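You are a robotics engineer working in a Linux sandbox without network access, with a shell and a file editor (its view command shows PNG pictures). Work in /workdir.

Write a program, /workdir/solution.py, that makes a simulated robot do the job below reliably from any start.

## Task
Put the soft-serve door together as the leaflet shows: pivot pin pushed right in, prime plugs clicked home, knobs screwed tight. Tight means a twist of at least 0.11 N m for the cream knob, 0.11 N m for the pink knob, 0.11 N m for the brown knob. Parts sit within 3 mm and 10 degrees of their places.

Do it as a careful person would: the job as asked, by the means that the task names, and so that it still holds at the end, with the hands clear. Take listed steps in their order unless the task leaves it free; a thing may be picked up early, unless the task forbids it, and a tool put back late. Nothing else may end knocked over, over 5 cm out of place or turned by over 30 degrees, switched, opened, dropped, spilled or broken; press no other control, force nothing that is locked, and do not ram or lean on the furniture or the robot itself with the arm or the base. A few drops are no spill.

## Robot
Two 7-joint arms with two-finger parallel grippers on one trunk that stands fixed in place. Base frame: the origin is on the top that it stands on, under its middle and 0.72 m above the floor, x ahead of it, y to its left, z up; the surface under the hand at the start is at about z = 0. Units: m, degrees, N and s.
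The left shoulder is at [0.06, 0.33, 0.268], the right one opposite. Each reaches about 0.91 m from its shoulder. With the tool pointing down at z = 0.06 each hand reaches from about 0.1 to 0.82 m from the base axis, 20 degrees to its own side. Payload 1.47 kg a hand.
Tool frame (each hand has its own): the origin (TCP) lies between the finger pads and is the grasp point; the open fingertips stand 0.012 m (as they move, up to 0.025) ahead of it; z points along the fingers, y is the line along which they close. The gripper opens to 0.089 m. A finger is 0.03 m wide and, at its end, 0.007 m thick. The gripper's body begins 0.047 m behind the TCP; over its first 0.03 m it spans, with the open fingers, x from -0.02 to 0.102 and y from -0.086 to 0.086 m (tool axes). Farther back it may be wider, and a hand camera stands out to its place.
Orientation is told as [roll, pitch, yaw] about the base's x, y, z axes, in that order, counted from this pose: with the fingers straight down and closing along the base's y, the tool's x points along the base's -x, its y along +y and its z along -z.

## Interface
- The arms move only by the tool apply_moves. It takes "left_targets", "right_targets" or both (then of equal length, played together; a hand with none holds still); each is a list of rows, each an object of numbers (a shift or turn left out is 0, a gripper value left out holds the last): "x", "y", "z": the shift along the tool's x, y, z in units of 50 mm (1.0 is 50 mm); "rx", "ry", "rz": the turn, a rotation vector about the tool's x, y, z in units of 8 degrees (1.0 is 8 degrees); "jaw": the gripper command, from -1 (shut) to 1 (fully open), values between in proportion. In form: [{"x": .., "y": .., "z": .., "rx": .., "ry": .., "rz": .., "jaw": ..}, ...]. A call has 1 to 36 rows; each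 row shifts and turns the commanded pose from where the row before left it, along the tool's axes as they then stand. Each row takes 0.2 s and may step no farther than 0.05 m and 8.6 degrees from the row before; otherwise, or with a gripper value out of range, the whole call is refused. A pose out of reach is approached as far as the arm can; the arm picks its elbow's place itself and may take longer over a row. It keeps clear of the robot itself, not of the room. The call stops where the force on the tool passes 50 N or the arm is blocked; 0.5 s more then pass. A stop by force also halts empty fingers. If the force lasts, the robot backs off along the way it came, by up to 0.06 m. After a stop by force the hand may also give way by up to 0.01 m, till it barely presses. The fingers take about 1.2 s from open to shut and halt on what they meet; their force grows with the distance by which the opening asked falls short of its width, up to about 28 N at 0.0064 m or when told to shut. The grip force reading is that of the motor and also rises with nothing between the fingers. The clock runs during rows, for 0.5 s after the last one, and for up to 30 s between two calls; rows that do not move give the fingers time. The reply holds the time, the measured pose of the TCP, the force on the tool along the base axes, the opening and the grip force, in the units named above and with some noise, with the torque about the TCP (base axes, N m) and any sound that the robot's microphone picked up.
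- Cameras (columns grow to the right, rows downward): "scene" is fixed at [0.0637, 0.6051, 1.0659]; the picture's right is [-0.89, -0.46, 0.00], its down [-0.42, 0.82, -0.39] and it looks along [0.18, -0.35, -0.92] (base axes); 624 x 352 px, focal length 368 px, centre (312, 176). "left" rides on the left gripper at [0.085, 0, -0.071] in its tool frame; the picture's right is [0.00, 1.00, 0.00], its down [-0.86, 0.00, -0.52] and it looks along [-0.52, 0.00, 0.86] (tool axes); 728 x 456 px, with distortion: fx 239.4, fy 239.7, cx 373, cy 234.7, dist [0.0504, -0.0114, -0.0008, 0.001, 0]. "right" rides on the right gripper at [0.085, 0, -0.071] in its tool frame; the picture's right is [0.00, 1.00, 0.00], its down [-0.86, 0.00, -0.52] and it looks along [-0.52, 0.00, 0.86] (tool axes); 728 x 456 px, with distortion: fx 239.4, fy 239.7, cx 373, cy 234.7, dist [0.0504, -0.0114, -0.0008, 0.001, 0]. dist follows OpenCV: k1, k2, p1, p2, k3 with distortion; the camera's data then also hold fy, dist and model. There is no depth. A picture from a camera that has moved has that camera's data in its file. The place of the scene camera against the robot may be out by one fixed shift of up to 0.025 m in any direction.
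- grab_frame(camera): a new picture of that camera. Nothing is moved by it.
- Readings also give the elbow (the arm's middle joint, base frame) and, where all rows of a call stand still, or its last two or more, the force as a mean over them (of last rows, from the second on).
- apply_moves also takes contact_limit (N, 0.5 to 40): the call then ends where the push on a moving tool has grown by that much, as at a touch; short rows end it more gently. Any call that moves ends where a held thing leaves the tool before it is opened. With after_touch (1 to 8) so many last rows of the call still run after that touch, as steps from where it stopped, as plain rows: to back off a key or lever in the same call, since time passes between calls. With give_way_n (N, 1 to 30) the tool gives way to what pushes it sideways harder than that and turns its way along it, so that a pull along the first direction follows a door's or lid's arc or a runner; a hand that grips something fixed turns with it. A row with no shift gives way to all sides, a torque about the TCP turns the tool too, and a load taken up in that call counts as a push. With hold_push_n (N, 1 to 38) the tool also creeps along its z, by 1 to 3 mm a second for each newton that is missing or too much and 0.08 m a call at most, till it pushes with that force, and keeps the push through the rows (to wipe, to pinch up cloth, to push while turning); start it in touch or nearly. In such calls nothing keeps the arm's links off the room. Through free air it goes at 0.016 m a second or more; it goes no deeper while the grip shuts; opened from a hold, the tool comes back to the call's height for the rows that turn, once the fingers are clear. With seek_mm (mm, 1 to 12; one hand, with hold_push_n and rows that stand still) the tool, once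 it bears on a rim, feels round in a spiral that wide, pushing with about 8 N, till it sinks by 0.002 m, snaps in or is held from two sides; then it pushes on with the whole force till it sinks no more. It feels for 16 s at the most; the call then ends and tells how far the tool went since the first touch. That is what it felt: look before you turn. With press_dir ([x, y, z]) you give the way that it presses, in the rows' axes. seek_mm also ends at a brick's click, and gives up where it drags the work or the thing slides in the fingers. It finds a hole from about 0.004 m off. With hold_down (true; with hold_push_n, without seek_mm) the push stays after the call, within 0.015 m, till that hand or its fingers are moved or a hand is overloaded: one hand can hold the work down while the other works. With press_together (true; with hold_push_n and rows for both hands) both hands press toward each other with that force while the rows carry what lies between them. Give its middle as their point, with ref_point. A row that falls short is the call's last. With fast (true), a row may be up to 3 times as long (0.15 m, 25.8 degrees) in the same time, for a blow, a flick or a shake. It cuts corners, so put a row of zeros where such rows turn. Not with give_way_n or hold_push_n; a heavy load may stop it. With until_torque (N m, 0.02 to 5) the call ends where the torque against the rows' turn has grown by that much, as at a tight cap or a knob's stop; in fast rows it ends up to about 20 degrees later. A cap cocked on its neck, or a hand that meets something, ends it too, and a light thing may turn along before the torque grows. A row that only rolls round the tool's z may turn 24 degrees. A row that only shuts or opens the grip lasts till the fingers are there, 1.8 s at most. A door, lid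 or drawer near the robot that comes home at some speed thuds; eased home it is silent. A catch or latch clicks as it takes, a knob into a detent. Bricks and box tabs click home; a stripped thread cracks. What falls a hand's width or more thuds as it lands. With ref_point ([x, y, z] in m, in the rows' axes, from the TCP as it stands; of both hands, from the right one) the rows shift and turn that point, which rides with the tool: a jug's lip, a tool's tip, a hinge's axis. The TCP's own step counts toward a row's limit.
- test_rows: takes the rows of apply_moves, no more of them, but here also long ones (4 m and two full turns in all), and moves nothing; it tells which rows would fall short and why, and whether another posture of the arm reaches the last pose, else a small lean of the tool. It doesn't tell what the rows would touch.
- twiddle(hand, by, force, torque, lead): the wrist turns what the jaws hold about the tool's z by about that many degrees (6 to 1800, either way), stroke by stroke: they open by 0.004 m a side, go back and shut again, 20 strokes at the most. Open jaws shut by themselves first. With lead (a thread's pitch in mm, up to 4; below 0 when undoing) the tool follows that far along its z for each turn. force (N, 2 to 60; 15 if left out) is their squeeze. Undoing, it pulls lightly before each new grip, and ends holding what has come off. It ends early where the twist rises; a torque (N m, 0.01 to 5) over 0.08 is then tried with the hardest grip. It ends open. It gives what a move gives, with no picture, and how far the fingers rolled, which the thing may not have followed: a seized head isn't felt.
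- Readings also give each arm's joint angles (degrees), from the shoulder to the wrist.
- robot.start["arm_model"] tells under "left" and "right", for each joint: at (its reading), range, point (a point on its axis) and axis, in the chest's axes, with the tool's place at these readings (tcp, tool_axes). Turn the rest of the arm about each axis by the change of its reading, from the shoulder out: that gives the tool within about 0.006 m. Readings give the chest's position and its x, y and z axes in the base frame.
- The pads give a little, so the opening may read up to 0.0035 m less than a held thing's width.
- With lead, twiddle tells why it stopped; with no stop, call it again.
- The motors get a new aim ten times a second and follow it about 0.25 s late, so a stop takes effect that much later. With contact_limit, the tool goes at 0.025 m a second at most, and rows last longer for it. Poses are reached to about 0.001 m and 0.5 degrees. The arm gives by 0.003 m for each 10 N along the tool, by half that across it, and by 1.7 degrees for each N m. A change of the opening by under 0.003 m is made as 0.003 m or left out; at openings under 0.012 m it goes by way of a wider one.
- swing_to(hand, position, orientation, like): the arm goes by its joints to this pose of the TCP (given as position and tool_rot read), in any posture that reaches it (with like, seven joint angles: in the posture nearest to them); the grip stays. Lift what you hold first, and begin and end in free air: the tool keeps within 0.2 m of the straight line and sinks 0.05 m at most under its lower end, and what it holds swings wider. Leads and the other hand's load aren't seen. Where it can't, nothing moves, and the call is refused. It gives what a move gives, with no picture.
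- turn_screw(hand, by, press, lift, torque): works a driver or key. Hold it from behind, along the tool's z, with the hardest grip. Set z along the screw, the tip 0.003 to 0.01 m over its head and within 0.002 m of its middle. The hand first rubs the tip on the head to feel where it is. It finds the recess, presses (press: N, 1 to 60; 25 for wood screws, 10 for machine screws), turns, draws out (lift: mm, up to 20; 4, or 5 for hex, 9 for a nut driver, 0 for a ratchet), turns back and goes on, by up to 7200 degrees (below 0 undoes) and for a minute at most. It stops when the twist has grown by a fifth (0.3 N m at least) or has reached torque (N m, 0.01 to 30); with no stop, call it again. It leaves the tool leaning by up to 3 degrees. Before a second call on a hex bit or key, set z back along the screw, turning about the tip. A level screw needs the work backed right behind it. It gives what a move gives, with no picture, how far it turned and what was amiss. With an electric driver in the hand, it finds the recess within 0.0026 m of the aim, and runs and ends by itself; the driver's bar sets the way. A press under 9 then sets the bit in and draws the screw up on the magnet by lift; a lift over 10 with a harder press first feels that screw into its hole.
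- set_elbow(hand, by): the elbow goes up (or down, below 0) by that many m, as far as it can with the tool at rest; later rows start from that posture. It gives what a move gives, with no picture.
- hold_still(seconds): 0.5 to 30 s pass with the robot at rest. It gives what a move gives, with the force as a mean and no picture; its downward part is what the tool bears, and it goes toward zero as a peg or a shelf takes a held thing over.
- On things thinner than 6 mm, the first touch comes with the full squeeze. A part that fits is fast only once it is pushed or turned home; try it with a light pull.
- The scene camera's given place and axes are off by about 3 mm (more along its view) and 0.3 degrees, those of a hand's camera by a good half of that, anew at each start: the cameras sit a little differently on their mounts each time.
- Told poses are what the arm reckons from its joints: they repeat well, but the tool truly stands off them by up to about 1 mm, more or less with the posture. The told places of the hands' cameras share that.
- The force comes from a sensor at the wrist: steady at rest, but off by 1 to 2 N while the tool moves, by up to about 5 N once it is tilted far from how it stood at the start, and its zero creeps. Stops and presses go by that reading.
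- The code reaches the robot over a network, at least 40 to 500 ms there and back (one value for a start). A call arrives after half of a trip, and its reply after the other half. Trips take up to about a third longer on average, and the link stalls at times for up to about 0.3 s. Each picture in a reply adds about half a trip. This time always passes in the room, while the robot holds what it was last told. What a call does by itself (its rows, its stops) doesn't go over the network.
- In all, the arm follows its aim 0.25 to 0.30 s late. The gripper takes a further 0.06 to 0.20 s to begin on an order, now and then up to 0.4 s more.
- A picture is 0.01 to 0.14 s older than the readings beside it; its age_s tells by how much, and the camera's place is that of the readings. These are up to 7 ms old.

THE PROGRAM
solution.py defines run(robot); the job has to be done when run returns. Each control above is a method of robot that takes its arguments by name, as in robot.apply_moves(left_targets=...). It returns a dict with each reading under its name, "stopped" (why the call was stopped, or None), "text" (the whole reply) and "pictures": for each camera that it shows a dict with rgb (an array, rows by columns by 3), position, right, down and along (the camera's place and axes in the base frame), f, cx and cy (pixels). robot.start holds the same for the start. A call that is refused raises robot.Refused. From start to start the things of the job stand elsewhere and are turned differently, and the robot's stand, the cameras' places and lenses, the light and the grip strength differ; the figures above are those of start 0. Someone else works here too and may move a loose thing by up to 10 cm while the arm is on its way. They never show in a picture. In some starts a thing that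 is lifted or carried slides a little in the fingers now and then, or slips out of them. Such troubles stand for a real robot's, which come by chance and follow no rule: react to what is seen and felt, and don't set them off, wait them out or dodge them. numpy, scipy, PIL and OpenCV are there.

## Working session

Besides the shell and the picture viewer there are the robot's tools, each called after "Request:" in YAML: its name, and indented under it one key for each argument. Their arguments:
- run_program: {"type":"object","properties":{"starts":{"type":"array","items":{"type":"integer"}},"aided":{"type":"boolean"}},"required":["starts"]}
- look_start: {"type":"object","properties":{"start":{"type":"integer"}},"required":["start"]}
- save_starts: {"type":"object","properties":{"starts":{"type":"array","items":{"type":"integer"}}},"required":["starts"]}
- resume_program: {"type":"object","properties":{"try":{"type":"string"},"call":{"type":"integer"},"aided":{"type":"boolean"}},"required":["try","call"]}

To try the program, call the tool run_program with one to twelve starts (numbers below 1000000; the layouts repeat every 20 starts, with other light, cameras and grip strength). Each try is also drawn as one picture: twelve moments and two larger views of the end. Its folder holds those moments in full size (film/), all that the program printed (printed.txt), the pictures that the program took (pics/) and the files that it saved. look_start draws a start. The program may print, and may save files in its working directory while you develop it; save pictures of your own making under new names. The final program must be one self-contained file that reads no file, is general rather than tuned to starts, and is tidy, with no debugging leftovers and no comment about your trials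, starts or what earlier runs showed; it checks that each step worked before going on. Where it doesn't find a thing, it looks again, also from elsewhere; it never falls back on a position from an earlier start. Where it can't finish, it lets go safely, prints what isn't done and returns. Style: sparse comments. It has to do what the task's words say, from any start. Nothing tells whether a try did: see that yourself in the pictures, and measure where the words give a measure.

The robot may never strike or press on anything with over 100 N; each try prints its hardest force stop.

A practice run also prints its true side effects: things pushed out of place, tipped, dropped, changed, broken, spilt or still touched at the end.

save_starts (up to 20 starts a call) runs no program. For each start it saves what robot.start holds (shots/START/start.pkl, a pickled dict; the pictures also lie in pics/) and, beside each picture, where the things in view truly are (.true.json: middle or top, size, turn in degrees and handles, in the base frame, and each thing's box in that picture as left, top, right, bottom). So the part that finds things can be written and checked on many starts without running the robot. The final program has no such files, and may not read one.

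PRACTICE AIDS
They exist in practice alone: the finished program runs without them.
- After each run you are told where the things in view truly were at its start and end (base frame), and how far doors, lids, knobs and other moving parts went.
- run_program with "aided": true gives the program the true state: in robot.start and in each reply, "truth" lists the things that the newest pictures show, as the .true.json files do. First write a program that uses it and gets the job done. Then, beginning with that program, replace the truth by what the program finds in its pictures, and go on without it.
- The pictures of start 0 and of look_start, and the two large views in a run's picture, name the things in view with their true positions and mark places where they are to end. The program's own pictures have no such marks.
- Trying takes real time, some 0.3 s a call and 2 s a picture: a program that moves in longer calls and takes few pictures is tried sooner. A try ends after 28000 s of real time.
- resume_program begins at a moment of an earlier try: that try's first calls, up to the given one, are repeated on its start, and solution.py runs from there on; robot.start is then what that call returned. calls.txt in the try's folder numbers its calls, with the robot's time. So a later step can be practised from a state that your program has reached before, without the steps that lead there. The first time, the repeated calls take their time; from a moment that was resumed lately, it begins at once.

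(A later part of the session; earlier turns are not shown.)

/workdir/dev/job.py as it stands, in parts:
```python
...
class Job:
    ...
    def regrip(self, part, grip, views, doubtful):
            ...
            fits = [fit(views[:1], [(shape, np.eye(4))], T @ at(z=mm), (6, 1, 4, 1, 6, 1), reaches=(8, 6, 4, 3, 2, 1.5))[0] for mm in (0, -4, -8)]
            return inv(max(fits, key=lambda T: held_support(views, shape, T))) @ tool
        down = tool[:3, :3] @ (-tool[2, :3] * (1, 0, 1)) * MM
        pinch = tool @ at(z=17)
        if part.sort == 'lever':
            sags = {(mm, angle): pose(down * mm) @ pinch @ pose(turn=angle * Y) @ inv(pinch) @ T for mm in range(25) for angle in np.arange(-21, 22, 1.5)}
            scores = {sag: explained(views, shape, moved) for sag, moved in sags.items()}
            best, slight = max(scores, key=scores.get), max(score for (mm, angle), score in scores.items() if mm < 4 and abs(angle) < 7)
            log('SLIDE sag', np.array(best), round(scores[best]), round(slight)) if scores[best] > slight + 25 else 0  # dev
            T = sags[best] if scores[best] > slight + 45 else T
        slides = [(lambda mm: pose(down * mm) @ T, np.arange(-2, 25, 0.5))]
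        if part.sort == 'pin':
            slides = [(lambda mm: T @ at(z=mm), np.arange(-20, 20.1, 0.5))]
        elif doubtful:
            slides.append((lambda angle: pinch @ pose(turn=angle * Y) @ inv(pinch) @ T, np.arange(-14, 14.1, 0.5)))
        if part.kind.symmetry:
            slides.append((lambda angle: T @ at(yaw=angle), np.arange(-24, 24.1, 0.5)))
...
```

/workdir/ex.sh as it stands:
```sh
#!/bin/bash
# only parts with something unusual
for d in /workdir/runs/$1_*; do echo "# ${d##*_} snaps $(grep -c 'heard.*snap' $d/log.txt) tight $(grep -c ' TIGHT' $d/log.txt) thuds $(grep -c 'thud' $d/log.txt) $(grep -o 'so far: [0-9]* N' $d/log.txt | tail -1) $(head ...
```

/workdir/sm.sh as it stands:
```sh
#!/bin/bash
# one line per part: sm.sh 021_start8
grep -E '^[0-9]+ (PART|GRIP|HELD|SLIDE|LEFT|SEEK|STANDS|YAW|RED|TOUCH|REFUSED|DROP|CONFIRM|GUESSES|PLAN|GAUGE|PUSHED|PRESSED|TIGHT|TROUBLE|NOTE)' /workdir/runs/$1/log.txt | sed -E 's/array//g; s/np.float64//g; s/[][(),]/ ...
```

Request:
run_program:
  starts: [41,42,43,45,49,51]
  aided: true

```text
start 41: the program ran to its end; ended at 1031 s after 683 calls; force stops 0; side effects: none; picture: runs/055_start41/film.png
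truly, at the start (base frame, m): spout seal middle [0.327, 0.556, 0.021], turned -109.0 degrees; spout liner middle [0.108, 0.602, 0.052], turned -76.0 degrees; draw valve middle [0.055, 0.589, 0.048], turned -76.0 degrees; draw lever middle [0.201, 0.009, 0.042], turned -77.0 degrees; spout seal middle [0.309, 0.504, 0.021], turned -109.0 degrees; spout liner middle [0.121, 0.549, 0.052], turned -76.0 degrees; draw valve middle [0.067, 0.536, 0.048], turned -76.0 degrees; draw lever middle [0.213, -0.044, 0.042], turned -77.0 degrees; spout seal middle [0.291, 0.452, 0.021], turned -109.0 degrees; spout liner middle [0.134, 0.495, 0.052], turned -76.0 degrees; draw valve middle [0.08, 0.482, 0.048], turned -76.0 degrees; draw lever middle [0.225, -0.098, 0.042], turned -77.0 degrees; pivot pin middle [0.321, -0.023, 0.032], turned 26.0 degrees; vanilla card middle [0.153, -0.099, 0.045], turned -77.0 degrees; chocolate card middle [0.136, -0.021, 0.045], turned -77.0 degrees; cream knob middle [0.266, -0.032, 0.039], turned -77.0 degrees
truly, at the end (base frame, m): spout seal middle [0.235, 0.304, 0.124], turned -90.0 degrees; spout liner middle [0.235, 0.305, 0.091], turned -90.0 degrees; draw valve middle [0.236, 0.305, 0.122], turned -90.0 degrees; draw lever middle [0.219, 0.305, 0.173], turned -89.0 degrees; spout seal middle [0.235, 0.25, 0.124], turned -85.0 degrees; spout liner middle [0.235, 0.25, 0.091], turned -85.0 degrees; draw valve middle [0.234, 0.25, 0.122], turned -90.0 degrees; draw lever middle [0.219, 0.251, 0.173], turned -90.0 degrees; spout seal middle [0.236, 0.195, 0.124], turned 91.0 degrees; spout liner middle [0.236, 0.195, 0.091], turned -89.0 degrees; draw valve middle [0.235, 0.195, 0.122], turned -90.0 degrees; draw lever middle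 [0.218, 0.194, 0.173], turned -90.0 degrees; pivot pin middle [0.203, 0.237, 0.147], turned 1.0 degrees; vanilla card middle [0.146, -0.097, 0.045], turned -78.0 degrees; chocolate card middle [0.13, -0.02, 0.045], turned -78.0 degrees; cream knob middle [0.26, -0.033, 0.039], turned -79.0 degrees

start 42: the program ran to its end; ended at 1201 s after 775 calls; force stops 0; side effects: none; picture: runs/055_start42/film.png
truly, at the start (base frame, m): spout seal middle [0.232, 0.609, 0.021], turned -89.0 degrees; spout liner middle [0.119, 0.59, 0.052], turned -83.0 degrees; draw valve middle [0.065, 0.584, 0.048], turned -83.0 degrees; draw lever middle [0.213, -0.021, 0.042], turned -115.0 degrees; spout seal middle [0.233, 0.554, 0.021], turned -89.0 degrees; spout liner middle [0.126, 0.536, 0.052], turned -83.0 degrees; draw valve middle [0.071, 0.529, 0.048], turned -83.0 degrees; draw lever middle [0.19, -0.071, 0.042], turned -115.0 degrees; spout seal middle [0.233, 0.499, 0.021], turned -89.0 degrees; spout liner middle [0.133, 0.481, 0.052], turned -83.0 degrees; draw valve middle [0.078, 0.475, 0.048], turned -83.0 degrees; draw lever middle [0.166, -0.121, 0.042], turned -115.0 degrees; pivot pin middle [0.287, -0.121, 0.032], turned -12.0 degrees; vanilla card middle [0.109, -0.077, 0.045], turned -115.0 degrees; cream knob middle [0.239, -0.095, 0.039], turned -115.0 degrees; pink knob middle [0.215, -0.144, 0.039], turned -115.0 degrees
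truly, at the end (base frame, m): spout seal middle [0.236, 0.305, 0.124], turned -88.0 degrees; spout liner middle [0.236, 0.305, 0.091], turned -89.0 degrees; draw valve middle [0.236, 0.305, 0.122], turned -90.0 degrees; draw lever middle [0.219, 0.305, 0.173], turned -90.0 degrees; spout seal middle [0.235, 0.25, 0.124], turned -93.0 degrees; spout liner middle [0.236, 0.25, 0.091], turned -78.0 degrees; draw valve middle [0.236, 0.25, 0.122], turned -90.0 degrees; draw lever middle [0.218, 0.25, 0.173], turned -91.0 degrees; spout seal middle [0.235, 0.196, 0.124], turned -90.0 degrees; spout liner middle [0.235, 0.195, 0.091], turned -119.0 degrees; draw valve middle [0.235, 0.195, 0.122], turned -90.0 degrees; draw lever middle [0.219, 0.194, 0.173], turned -90.0 degrees; pivot pin middle [0.203, 0.237, 0.147], turned 0.0 degrees; vanilla card middle [0.111, -0.073, 0.045], turned -116.0 degrees; chocolate card middle [0.147, -0.003, 0.045], turned -117.0 degrees; cream knob middle [0.24, -0.095, 0.039], turned -117.0 degrees

start 43: the program ran to its end; ended at 2928 s after 1424 calls; force stops 0; side effects: none; picture: runs/055_start43/film.png
truly, at the start (base frame, m): spout seal middle [0.344, 0.632, 0.021], turned -114.0 degrees; spout liner middle [0.194, 0.575, 0.052], turned -108.0 degrees; draw valve middle [0.142, 0.592, 0.048], turned -108.0 degrees; draw lever middle [0.167, -0.015, 0.042], turned -75.0 degrees; spout seal middle [0.321, 0.582, 0.021], turned -114.0 degrees; spout liner middle [0.177, 0.523, 0.052], turned -108.0 degrees; draw valve middle [0.125, 0.54, 0.048], turned -108.0 degrees; draw lever middle [0.181, -0.068, 0.042], turned -75.0 degrees; spout seal middle [0.298, 0.532, 0.021], turned -114.0 degrees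; spout liner middle [0.16, 0.471, 0.052], turned -108.0 degrees; draw valve middle [0.108, 0.488, 0.048], turned -108.0 degrees; draw lever middle [0.196, -0.121, 0.042], turned -75.0 degrees; pivot pin middle [0.288, -0.042, 0.032], turned 29.0 degrees; vanilla card middle [0.124, -0.126, 0.045], turned -75.0 degrees; chocolate card middle [0.103, -0.049, 0.045], turned -75.0 degrees; cream knob middle [0.234, -0.054, 0.039], turned -75.0 degrees
truly, at the end (base frame, m): spout seal middle [0.235, 0.306, 0.124], turned -90.0 degrees; spout liner middle [0.235, 0.306, 0.091], turned -90.0 degrees; draw valve middle [0.236, 0.305, 0.122], turned -90.0 degrees; draw lever middle [0.218, 0.304, 0.173], turned -90.0 degrees; spout seal middle [0.236, 0.25, 0.124], turned -90.0 degrees; spout liner middle [0.236, 0.25, 0.091], turned -90.0 degrees; draw valve middle [0.236, 0.25, 0.122], turned -90.0 degrees; draw lever middle [0.218, 0.251, 0.173], turned -90.0 degrees; spout seal middle [0.235, 0.195, 0.124], turned -86.0 degrees; spout liner middle [0.236, 0.195, 0.091], turned -122.0 degrees; draw valve middle [0.236, 0.195, 0.122], turned -88.0 degrees; draw lever middle [0.218, 0.196, 0.173], turned -90.0 degrees; pivot pin middle [0.203, 0.237, 0.147], turned 0.0 degrees; vanilla card middle [0.12, -0.12, 0.045], turned -74.0 degrees; chocolate card middle [0.099, -0.045, 0.045], turned -75.0 degrees; cream knob middle [0.23, -0.05, 0.039], turned -75.0 degrees

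start 45: the program ran to its end; ended at 1104 s after 636 calls; force stops 0; side effects: none; picture: runs/055_start45/film.png
truly, at the start (base frame, m): spout seal middle [0.384, 0.039, 0.021], turned -109.0 degrees; spout liner middle [0.215, 0.117, 0.052], turned -88.0 degrees; draw valve middle [0.16, 0.115, 0.048], turned -88.0 degrees; draw lever middle [0.192, -0.467, 0.042], turned -98.0 degrees; spout seal middle [0.366, -0.013, 0.021], turned -109.0 degrees; spout liner middle [0.217, 0.062, 0.052], turned -88.0 degrees; draw valve middle [0.162, 0.06, 0.048], turned -88.0 degrees; draw lever middle [0.184, -0.522, 0.042], turned -98.0 degrees; spout seal middle [0.348, -0.064, 0.021], turned -109.0 degrees; spout liner middle [0.219, 0.007, 0.052], turned -88.0 degrees; draw valve middle [0.164, 0.005, 0.048], turned -88.0 degrees; draw lever middle [0.176, -0.576, 0.042], turned -98.0 degrees; pivot pin middle [0.292, -0.541, 0.032], turned 5.0 degrees; vanilla card middle [0.108, -0.551, 0.045], turned -98.0 degrees; chocolate card middle [0.12, -0.472, 0.045], turned -98.0 degrees; cream knob middle [0.238, -0.53, 0.039], turned -98.0 degrees
truly, at the end (base frame, m): spout seal middle [0.235, -0.195, 0.124], turned -96.0 degrees; spout liner middle [0.236, -0.195, 0.091], turned -83.0 degrees; draw valve middle [0.236, -0.195, 0.122], turned -90.0 degrees; draw lever middle [0.218, -0.196, 0.173], turned -90.0 degrees; spout seal middle [0.235, -0.25, 0.124], turned -92.0 degrees; spout liner middle [0.235, -0.25, 0.091], turned -90.0 degrees; draw valve middle [0.236, -0.249, 0.122], turned -90.0 degrees; draw lever middle [0.218, -0.249, 0.173], turned -90.0 degrees; spout seal middle [0.235, -0.305, 0.124], turned -84.0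 degrees; spout liner middle [0.235, -0.305, 0.091], turned -83.0 degrees; draw valve middle [0.236, -0.305, 0.122], turned -90.0 degrees; draw lever middle [0.218, -0.306, 0.173], turned -90.0 degrees; pivot pin middle [0.203, -0.263, 0.147], turned 0.0 degrees; vanilla card middle [0.108, -0.552, 0.045], turned -97.0 degrees; chocolate card middle [0.118, -0.474, 0.045], turned -97.0 degrees; cream knob middle [0.236, -0.529, 0.039], turned -98.0 degrees

start 49: the program ran to its end; ended at 1211 s after 668 calls; force stops 0; side effects: none; picture: runs/055_start49/film.png
truly, at the start (base frame, m): spout seal middle [0.369, 0.079, 0.021], turned -85.0 degrees; spout liner middle [0.224, 0.051, 0.052], turned -104.0 degrees; draw valve middle [0.17, 0.065, 0.048], turned -104.0 degrees; draw lever middle [0.181, -0.512, 0.042], turned -88.0 degrees; spout seal middle [0.373, 0.024, 0.021], turned -85.0 degrees; spout liner middle [0.21, -0.002, 0.052], turned -104.0 degrees; draw valve middle [0.157, 0.011, 0.048], turned -104.0 degrees; draw lever middle [0.183, -0.567, 0.042], turned -88.0 degrees; spout seal middle [0.378, -0.031, 0.021], turned -85.0 degrees; spout liner middle [0.197, -0.056, 0.052], turned -104.0 degrees; draw valve middle [0.143, -0.042, 0.048], turned -104.0 degrees; draw lever middle [0.186, -0.622, 0.042], turned -88.0 degrees; pivot pin middle [0.293, -0.565, 0.032], turned 16.0 degrees; vanilla card middle [0.115, -0.61, 0.045], turned -88.0 degrees; chocolate card middle [0.111, -0.53, 0.045], turned -88.0 degrees; cream knob middle [0.238, -0.565, 0.039], turned -88.0 degrees
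truly, at the end (base frame, m): spout seal middle [0.235, -0.195, 0.124], turned -90.0 degrees; spout liner middle [0.235, -0.195, 0.091], turned -90.0 degrees; draw valve middle [0.236, -0.195, 0.122], turned -88.0 degrees; draw lever middle [0.219, -0.195, 0.173], turned -90.0 degrees; spout seal middle [0.235, -0.25, 0.124], turned -90.0 degrees; spout liner middle [0.235, -0.25, 0.091], turned -102.0 degrees; draw valve middle [0.236, -0.25, 0.122], turned -90.0 degrees; draw lever middle [0.218, -0.249, 0.173], turned -90.0 degrees; spout seal middle [0.235, -0.305, 0.124], turned -96.0 degrees; spout liner middle [0.235, -0.305, 0.091], turned -90.0 degrees; draw valve middle [0.236, -0.305, 0.122], turned -90.0 degrees; draw lever middle [0.218, -0.306, 0.173], turned -90.0 degrees; pivot pin middle [0.203, -0.263, 0.147], turned 2.0 degrees; vanilla card middle [0.106, -0.607, 0.045], turned -89.0 degrees; chocolate card middle [0.105, -0.529, 0.045], turned -89.0 degrees; cream knob middle [0.23, -0.566, 0.039], turned -89.0 degrees

start 51: the program ran to its end; ended at 1077 s after 625 calls; force stops 0; side effects: none; picture: runs/055_start51/film.png
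truly, at the start (base frame, m): spout seal middle [0.334, 0.102, 0.021], turned -94.0 degrees; spout liner middle [0.239, 0.134, 0.052], turned -93.0 degrees; draw valve middle [0.184, 0.136, 0.048], turned -93.0 degrees; draw lever middle [0.154, -0.511, 0.042], turned -90.0 degrees; spout seal middle [0.33, 0.047, 0.021], turned -94.0 degrees; spout liner middle [0.237, 0.079, 0.052], turned -93.0 degrees; draw valve middle [0.182, 0.081, 0.048], turned -93.0 degrees; draw lever middle [0.154, -0.566, 0.042], turned -90.0 degrees; spout seal middle [0.327, -0.008, 0.021], turned -94.0 degrees; spout liner middle [0.234, 0.024, 0.052], turned -93.0 degrees; draw valve middle [0.179, 0.026, 0.048], turned -93.0 degrees; draw lever middle [0.154, -0.621, 0.042], turned -90.0 degrees; pivot pin middle [0.264, -0.569, 0.032], turned 14.0 degrees; vanilla card middle [0.084, -0.606, 0.045], turned -90.0 degrees; chocolate card middle [0.084, -0.526, 0.045], turned -90.0 degrees; cream knob middle [0.209, -0.566, 0.039], turned -90.0 degrees
truly, at the end (base frame, m): spout seal middle [0.236, -0.195, 0.124], turned -89.0 degrees; spout liner middle [0.235, -0.195, 0.091], turned -91.0 degrees; draw valve middle [0.236, -0.195, 0.122], turned -90.0 degrees; draw lever middle [0.218, -0.195, 0.173], turned -90.0 degrees; spout seal middle [0.236, -0.251, 0.124], turned -89.0 degrees; spout liner middle [0.236, -0.25, 0.091], turned -90.0 degrees; draw valve middle [0.236, -0.25, 0.122], turned -90.0 degrees; draw lever middle [0.218, -0.249, 0.173], turned -90.0 degrees; spout seal middle [0.235, -0.306, 0.124], turned -90.0 degrees; spout liner middle [0.235, -0.305, 0.091], turned -90.0 degrees; draw valve middle [0.236, -0.305, 0.122], turned -91.0 degrees; draw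 lever middle [0.218, -0.306, 0.173], turned -90.0 degrees; pivot pin middle [0.203, -0.263, 0.147], turned 178.0 degrees; vanilla card middle [0.08, -0.605, 0.045], turned -89.0 degrees; chocolate card middle [0.079, -0.526, 0.045], turned -90.0 degrees; cream knob middle [0.204, -0.565, 0.039], turned -89.0 degrees
```

```bash
cd /workdir; W=520 ./ex.sh 055 | sed -E 's/SLIDE sag/sag/g; s/\|SEEK /,/g; s/\|S [^|]*//g; s/ True//g; s/stuck\|P home> [-0-9 ]*/>/g'
```

```text
# start41 snaps 0 tight 0 thuds 0  
m valve:|SLIDE 0 0 -4 0 0 0 0.53 0.73 0.55|SLIDE 0 0 0 0 0 5 0.76 0.78 ok
l lever:|inject 11.9 4|sag 12 3 119 31|>|SLIDE 0 0 0 0 0 3 0.46 0.6|L 0.7,0.2|C 0.77 41 0 e1 ok
m lever:|inject 14.7 -12.4|sag 9 -18 126 59|>|L 7.1,5.8,5.7|SLIDE -6 0 0 0 8 0 0.52 0.62|L 13.8,13.0|L 13.3,13.4|SLIDE 0 0 0 0 0 7 0.35 0.39 0.54|L 14.7,5.2,4.8|P stand> 0 26|C 0.64 35 0 e1|P home 6 11 0 0|P home> 0 0|L 10.2,1.5,1.5|C 0.8 41 0 e1 ok
r lever:|inject 11.5 -9.4|sag 10 -12 126 45|>|L 2.7,2.1|C 0.8 40 1 e2 ok
p pin:|inject 1.2 -14|L 81.9|GAUGE 25.5 False ok
# start42 snaps 0 tight 0 thuds 0  
l lever:|inject 9.4 2.6|sag 15 -19.5 108 51|>|L 0.8,0.2|C 0.69 45 61 e1|P home 6 11 0 -15|P home> 0 46|L 1.5,1.3|C 0.67 41 1 e1 ok
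m lever:|inject 15 0.1|sag 20 -12 107 6|>|L 2.6,1.9|C 0.38|G0.7|C 0.21|C 0.21|C 0.15|C 0.55 45 61 e2|P home 6 11 11 15|P home> -1 -46|SLIDE 0 0 0 0 0 -8 0.27 0.34|L 10.3,1.3,1.0|C 0.7 42 0 e1 ok
r lever:|inject 8.5 -11.8|sag 6 -13.5 116 47|stuck|P stand> 0 14|C 0.59 35 1 e1|P home 6 11 0 0|P home> 0 -1|L -0.2,-0.5|C 0.72 41 0 e1 ok
p pin:|inject 3.3 14|L 63.5|GAUGE -20.1 False ok
# start43 snaps 0 tight 0 thuds 0  
l lever:|inject 14.4 -10.1|sag 10 -13.5 99 45|stuck|P stand> 0 13|C 0.55 34 0 e2|C 0.17|G0.6|C 0.17|C 0.23|C 0.21|C 0.21|P home 6 11 0 0|P home> 0 1|L 1.3,0.8|C 0.77 41 1 e1 ok
m lever:|inject 6.3 -7|sag 4 -9 110 84|L 8.8,5.6,5.1|SLIDE -6.1 0 0.5 0 10 0 0.4 0.45|>|L 14.0,12.5,6.0,4.6,4.1|L 13.6,4.5,4.2|SLIDE -3 0 0.1 0 5 0 0.59 0.62|L 13.9,12.6,12.6|L 13.4,12.8|P stand> 0 15|C 0.57 35 0 e1|P home 6 11 0 0|P home> 0 0|L 9.3,9.0|SLIDE 0 0 0 0 0 4.5 0.48 0.5|L 9.1,9.3|L 9.2,8.9|L 8.9,8.5|P stand> 0 0|C 0.61 35 0 e2|P home 6 11 0 0|P home> 0 0|L 9.6,9.7|L 9.6,9.5|L 9.5,9.4|L 9
r lever:|inject 9.5 -15.5|sag 6 -18 95 40|stuck|P stand> 0 18|C 0.53 34 0 e2|C 0.17|G0.4|C 0.12|C 0.18|C 0.16|R|C 0.22|C 0.0|C 0.13|C 0.17|C 0.17|P home 6 11 0 0|P stand> 0 0|C 0.62 36 0 e1|P home 6 11 0 0|P stand> 0 0|C 0.59 36 0 e1|P home 6 11 0 0|P home> 0 0|L 10.1,1.9,1.5|C 0.77 41 1 e1 ok
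p pin:|inject 1.3 -14|SLIDE 0 0 -12.5 0 0 0 0.29 0.3|L 68.5|GAUGE 0|stuck|P lie> 0 6|C 0.73 5 88 e1|P home 6 6 0 0|P home> 0 -2|L -0.4|C 0.73 32 90 e1 ok
# start45 snaps 0 tight 0 thuds 0  
l lever:inject 12 3.1|sag 12 3 125 22|>|L -0.1,-0.7|C 0.64 41 1 e2 ok
m lever:|inject 10.5 4.6|sag 12 4.5 111 14|>|L 6.9,-1.6,-2.3|C 0.68 41 0 e1 ok
r lever:|inject 13.2 9.9|sag 16 12 98 -8|>|L 7.3,-1.5,-2.3|C 0.7 41 0 e1 ok
p pin:|inject 3.4 30|L 48.1|GAUGE 0|>|L 9.4|C 0.82 33 90 e1 ok
# start49 snaps 0 tight 0 thuds 0  
l valve:|SLIDE 0 0 0 0 0 -4 0.6 0.62 ok
l lever:inject 9 9.5|sag 10 9 149 56|>|L 8.0,-1.0,-1.5|C 0.76 40 0 e2 ok
m lever:|inject 10.4 -9.4|sag 8 -18 102 54|>|L 10.5,9.2,7.7,1.6,1.6|C 0.75 41 0 e1 ok
r lever:|inject 8.6 -7.5|sag 8 -9 51 13|SLIDE 0 0 0 0 0 -7 0.3 0.37|L 11.8,11.0|sag 8 -10.5 100 35|>|L 8.7,0.9,0.7|C 0.77 41 1 e2 ok
p pin:|inject 3.8 20|L 57.7|GAUGE 0|>|L 1.2|C 0.75 32 90 e1 ok
# start51 snaps 0 tight 0 thuds 0  
l lever:inject 7 -10.5|sag 5 -13.5 87 44|SLIDE 0 0 0 0 0 -3 0.28 0.33|L 28.3,28.2|sag 5 -13.5 81 52|SLIDE -3.3 1.7 0.2 2.7 5.3 0 0.35 0.4|stuck|P stand> 0 0|C 0.57 35 0 e1|P home 6 11 0 -15|P home> 0 -14|L 0.0,-0.1|C 0.78 41 1 e1 ok
m lever:|inject 14.9 9.8|sag 17 9 106 40|>|L 6.3,-2.7,-3.4|C 0.79 41 0 e1 ok
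r lever:|inject 14.4 1.5|sag 14 0 118 12|>|L 8.4,0.0,-0.3|C 0.74 43 0 e1|SLIDE 0 0 0 0 0 3.5 0.45 0.55 ok
p pin:|inject 3.2 -14|L 79.9|GAUGE 27.7 False ok
```

```bash
cd /workdir; ls; cat build.sh final.sh ex.sh; wc -l dev/{head,debug,vision,models,search,hand,job}.py
```

```text
build.sh
dev
ex.sh
final.sh
lg.sh
mk.sh
pics
rs.sh
runs
shots
sm.sh
solution.py
start0
tmp
#!/bin/bash
cd /workdir; ./mk.sh head.py debug.py vision.py models.py search.py hand.py job.py; python3 -m pyflakes solution.py 2>/dev/null | head; python3 -c "import ast;ast.parse(open('solution.py').read())"
#!/bin/bash
cd /workdir/dev; cat head.py vision.py models.py search.py hand.py job.py | grep -v '# dev$' | cat -s | python3 -c "
import sys,re
s=sys.stdin.read()
s=re.sub(r'\n+(?=(def |class |@))','\n\n\n',s); s=re.sub(r'(\n@\w+)\n+',r'\1\n',s)
s=re.sub(r'(\n {4,}[^\n]*\n)\n(?=[A-Z_]+ = )',r'\1\n\n',s)
open('../solution.py','w').write(s)"
cd ..; python3 -m pyflakes solution.py; python3 -c "import ast;ast.parse(open('solution.py').read())"; grep -nE '\b(log|tag|truth|seen|note)\(' solution.py | grep -v 'self.note\|hand.note\|def note'; wc -l solution.py
#!/bin/bash
# only parts with something unusual
for d in /workdir/runs/$1_*; do echo "# ${d##*_} snaps $(grep -c 'heard.*snap' $d/log.txt) tight $(grep -c ' TIGHT' $d/log.txt) thuds $(grep -c 'thud' $d/log.txt) $(grep -o 'so far: [0-9]* N' $d/log.txt | tail -1) $(head -1 $d/printed.txt 2>/dev/null | tr '\n' ' ')"; W=9000 /workdir/sm.sh ${d##*/} | grep -E 'NOTE|TROUBLE|stuck|GAUGE|TOUCH|CONFIRM|SLIDE' | sed -E 's/GRIP[^|]*\|//g; s/REFUSED[^|]*/R/g; s/CONFIRM/C/g; s/GUESSES ([-0-9.]*)[^|]*/G\1/g; s/PLAN/P/g; s/HELD (stuck|low)[^|]*\|//g; s/\|\|/|/g; s/(R\|)+/R|/g; s/NOTE dropped on purpose\|//g; s/NOTE //g; s/(C 0\.[0-9]+) -?[0-9]+ -?[0-9]+ (-?[0-9]+ [0-9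]+) e /\1 \2 e/g; s/(P [a-z]+ [0-9.]+ [0-9]+) -?[0-9]+ -?[0-9]+ [0-9]+ (-?[0-9]+ -?[0-9]+) -?[0-9]+ [-0-9.]+ [-0-9.]+ ?\|/\1 \2|/g; s/(P [a-z]+) [0-9]+ -?[0-9]+ [0-9]+ (-?[0-9]+ -?[0-9]+) -?[0-9]+\.?\|/\1> \2|/g; s/the fingers met[^|]*\|//g; s/(\|(H|L|S|SEEK|YAW|RED|PUSHED|TIGHT) [^|]*)+\|?$/ ok/; s/\|H [^|]*//g; s/PRESSED[^|]*\|//g' | cut -c1-${W:-400}; done
   11 dev/head.py
   67 dev/debug.py
  429 dev/vision.py
   66 dev/models.py
  127 dev/search.py
  170 dev/hand.py
  954 dev/job.py
 1824 total
```

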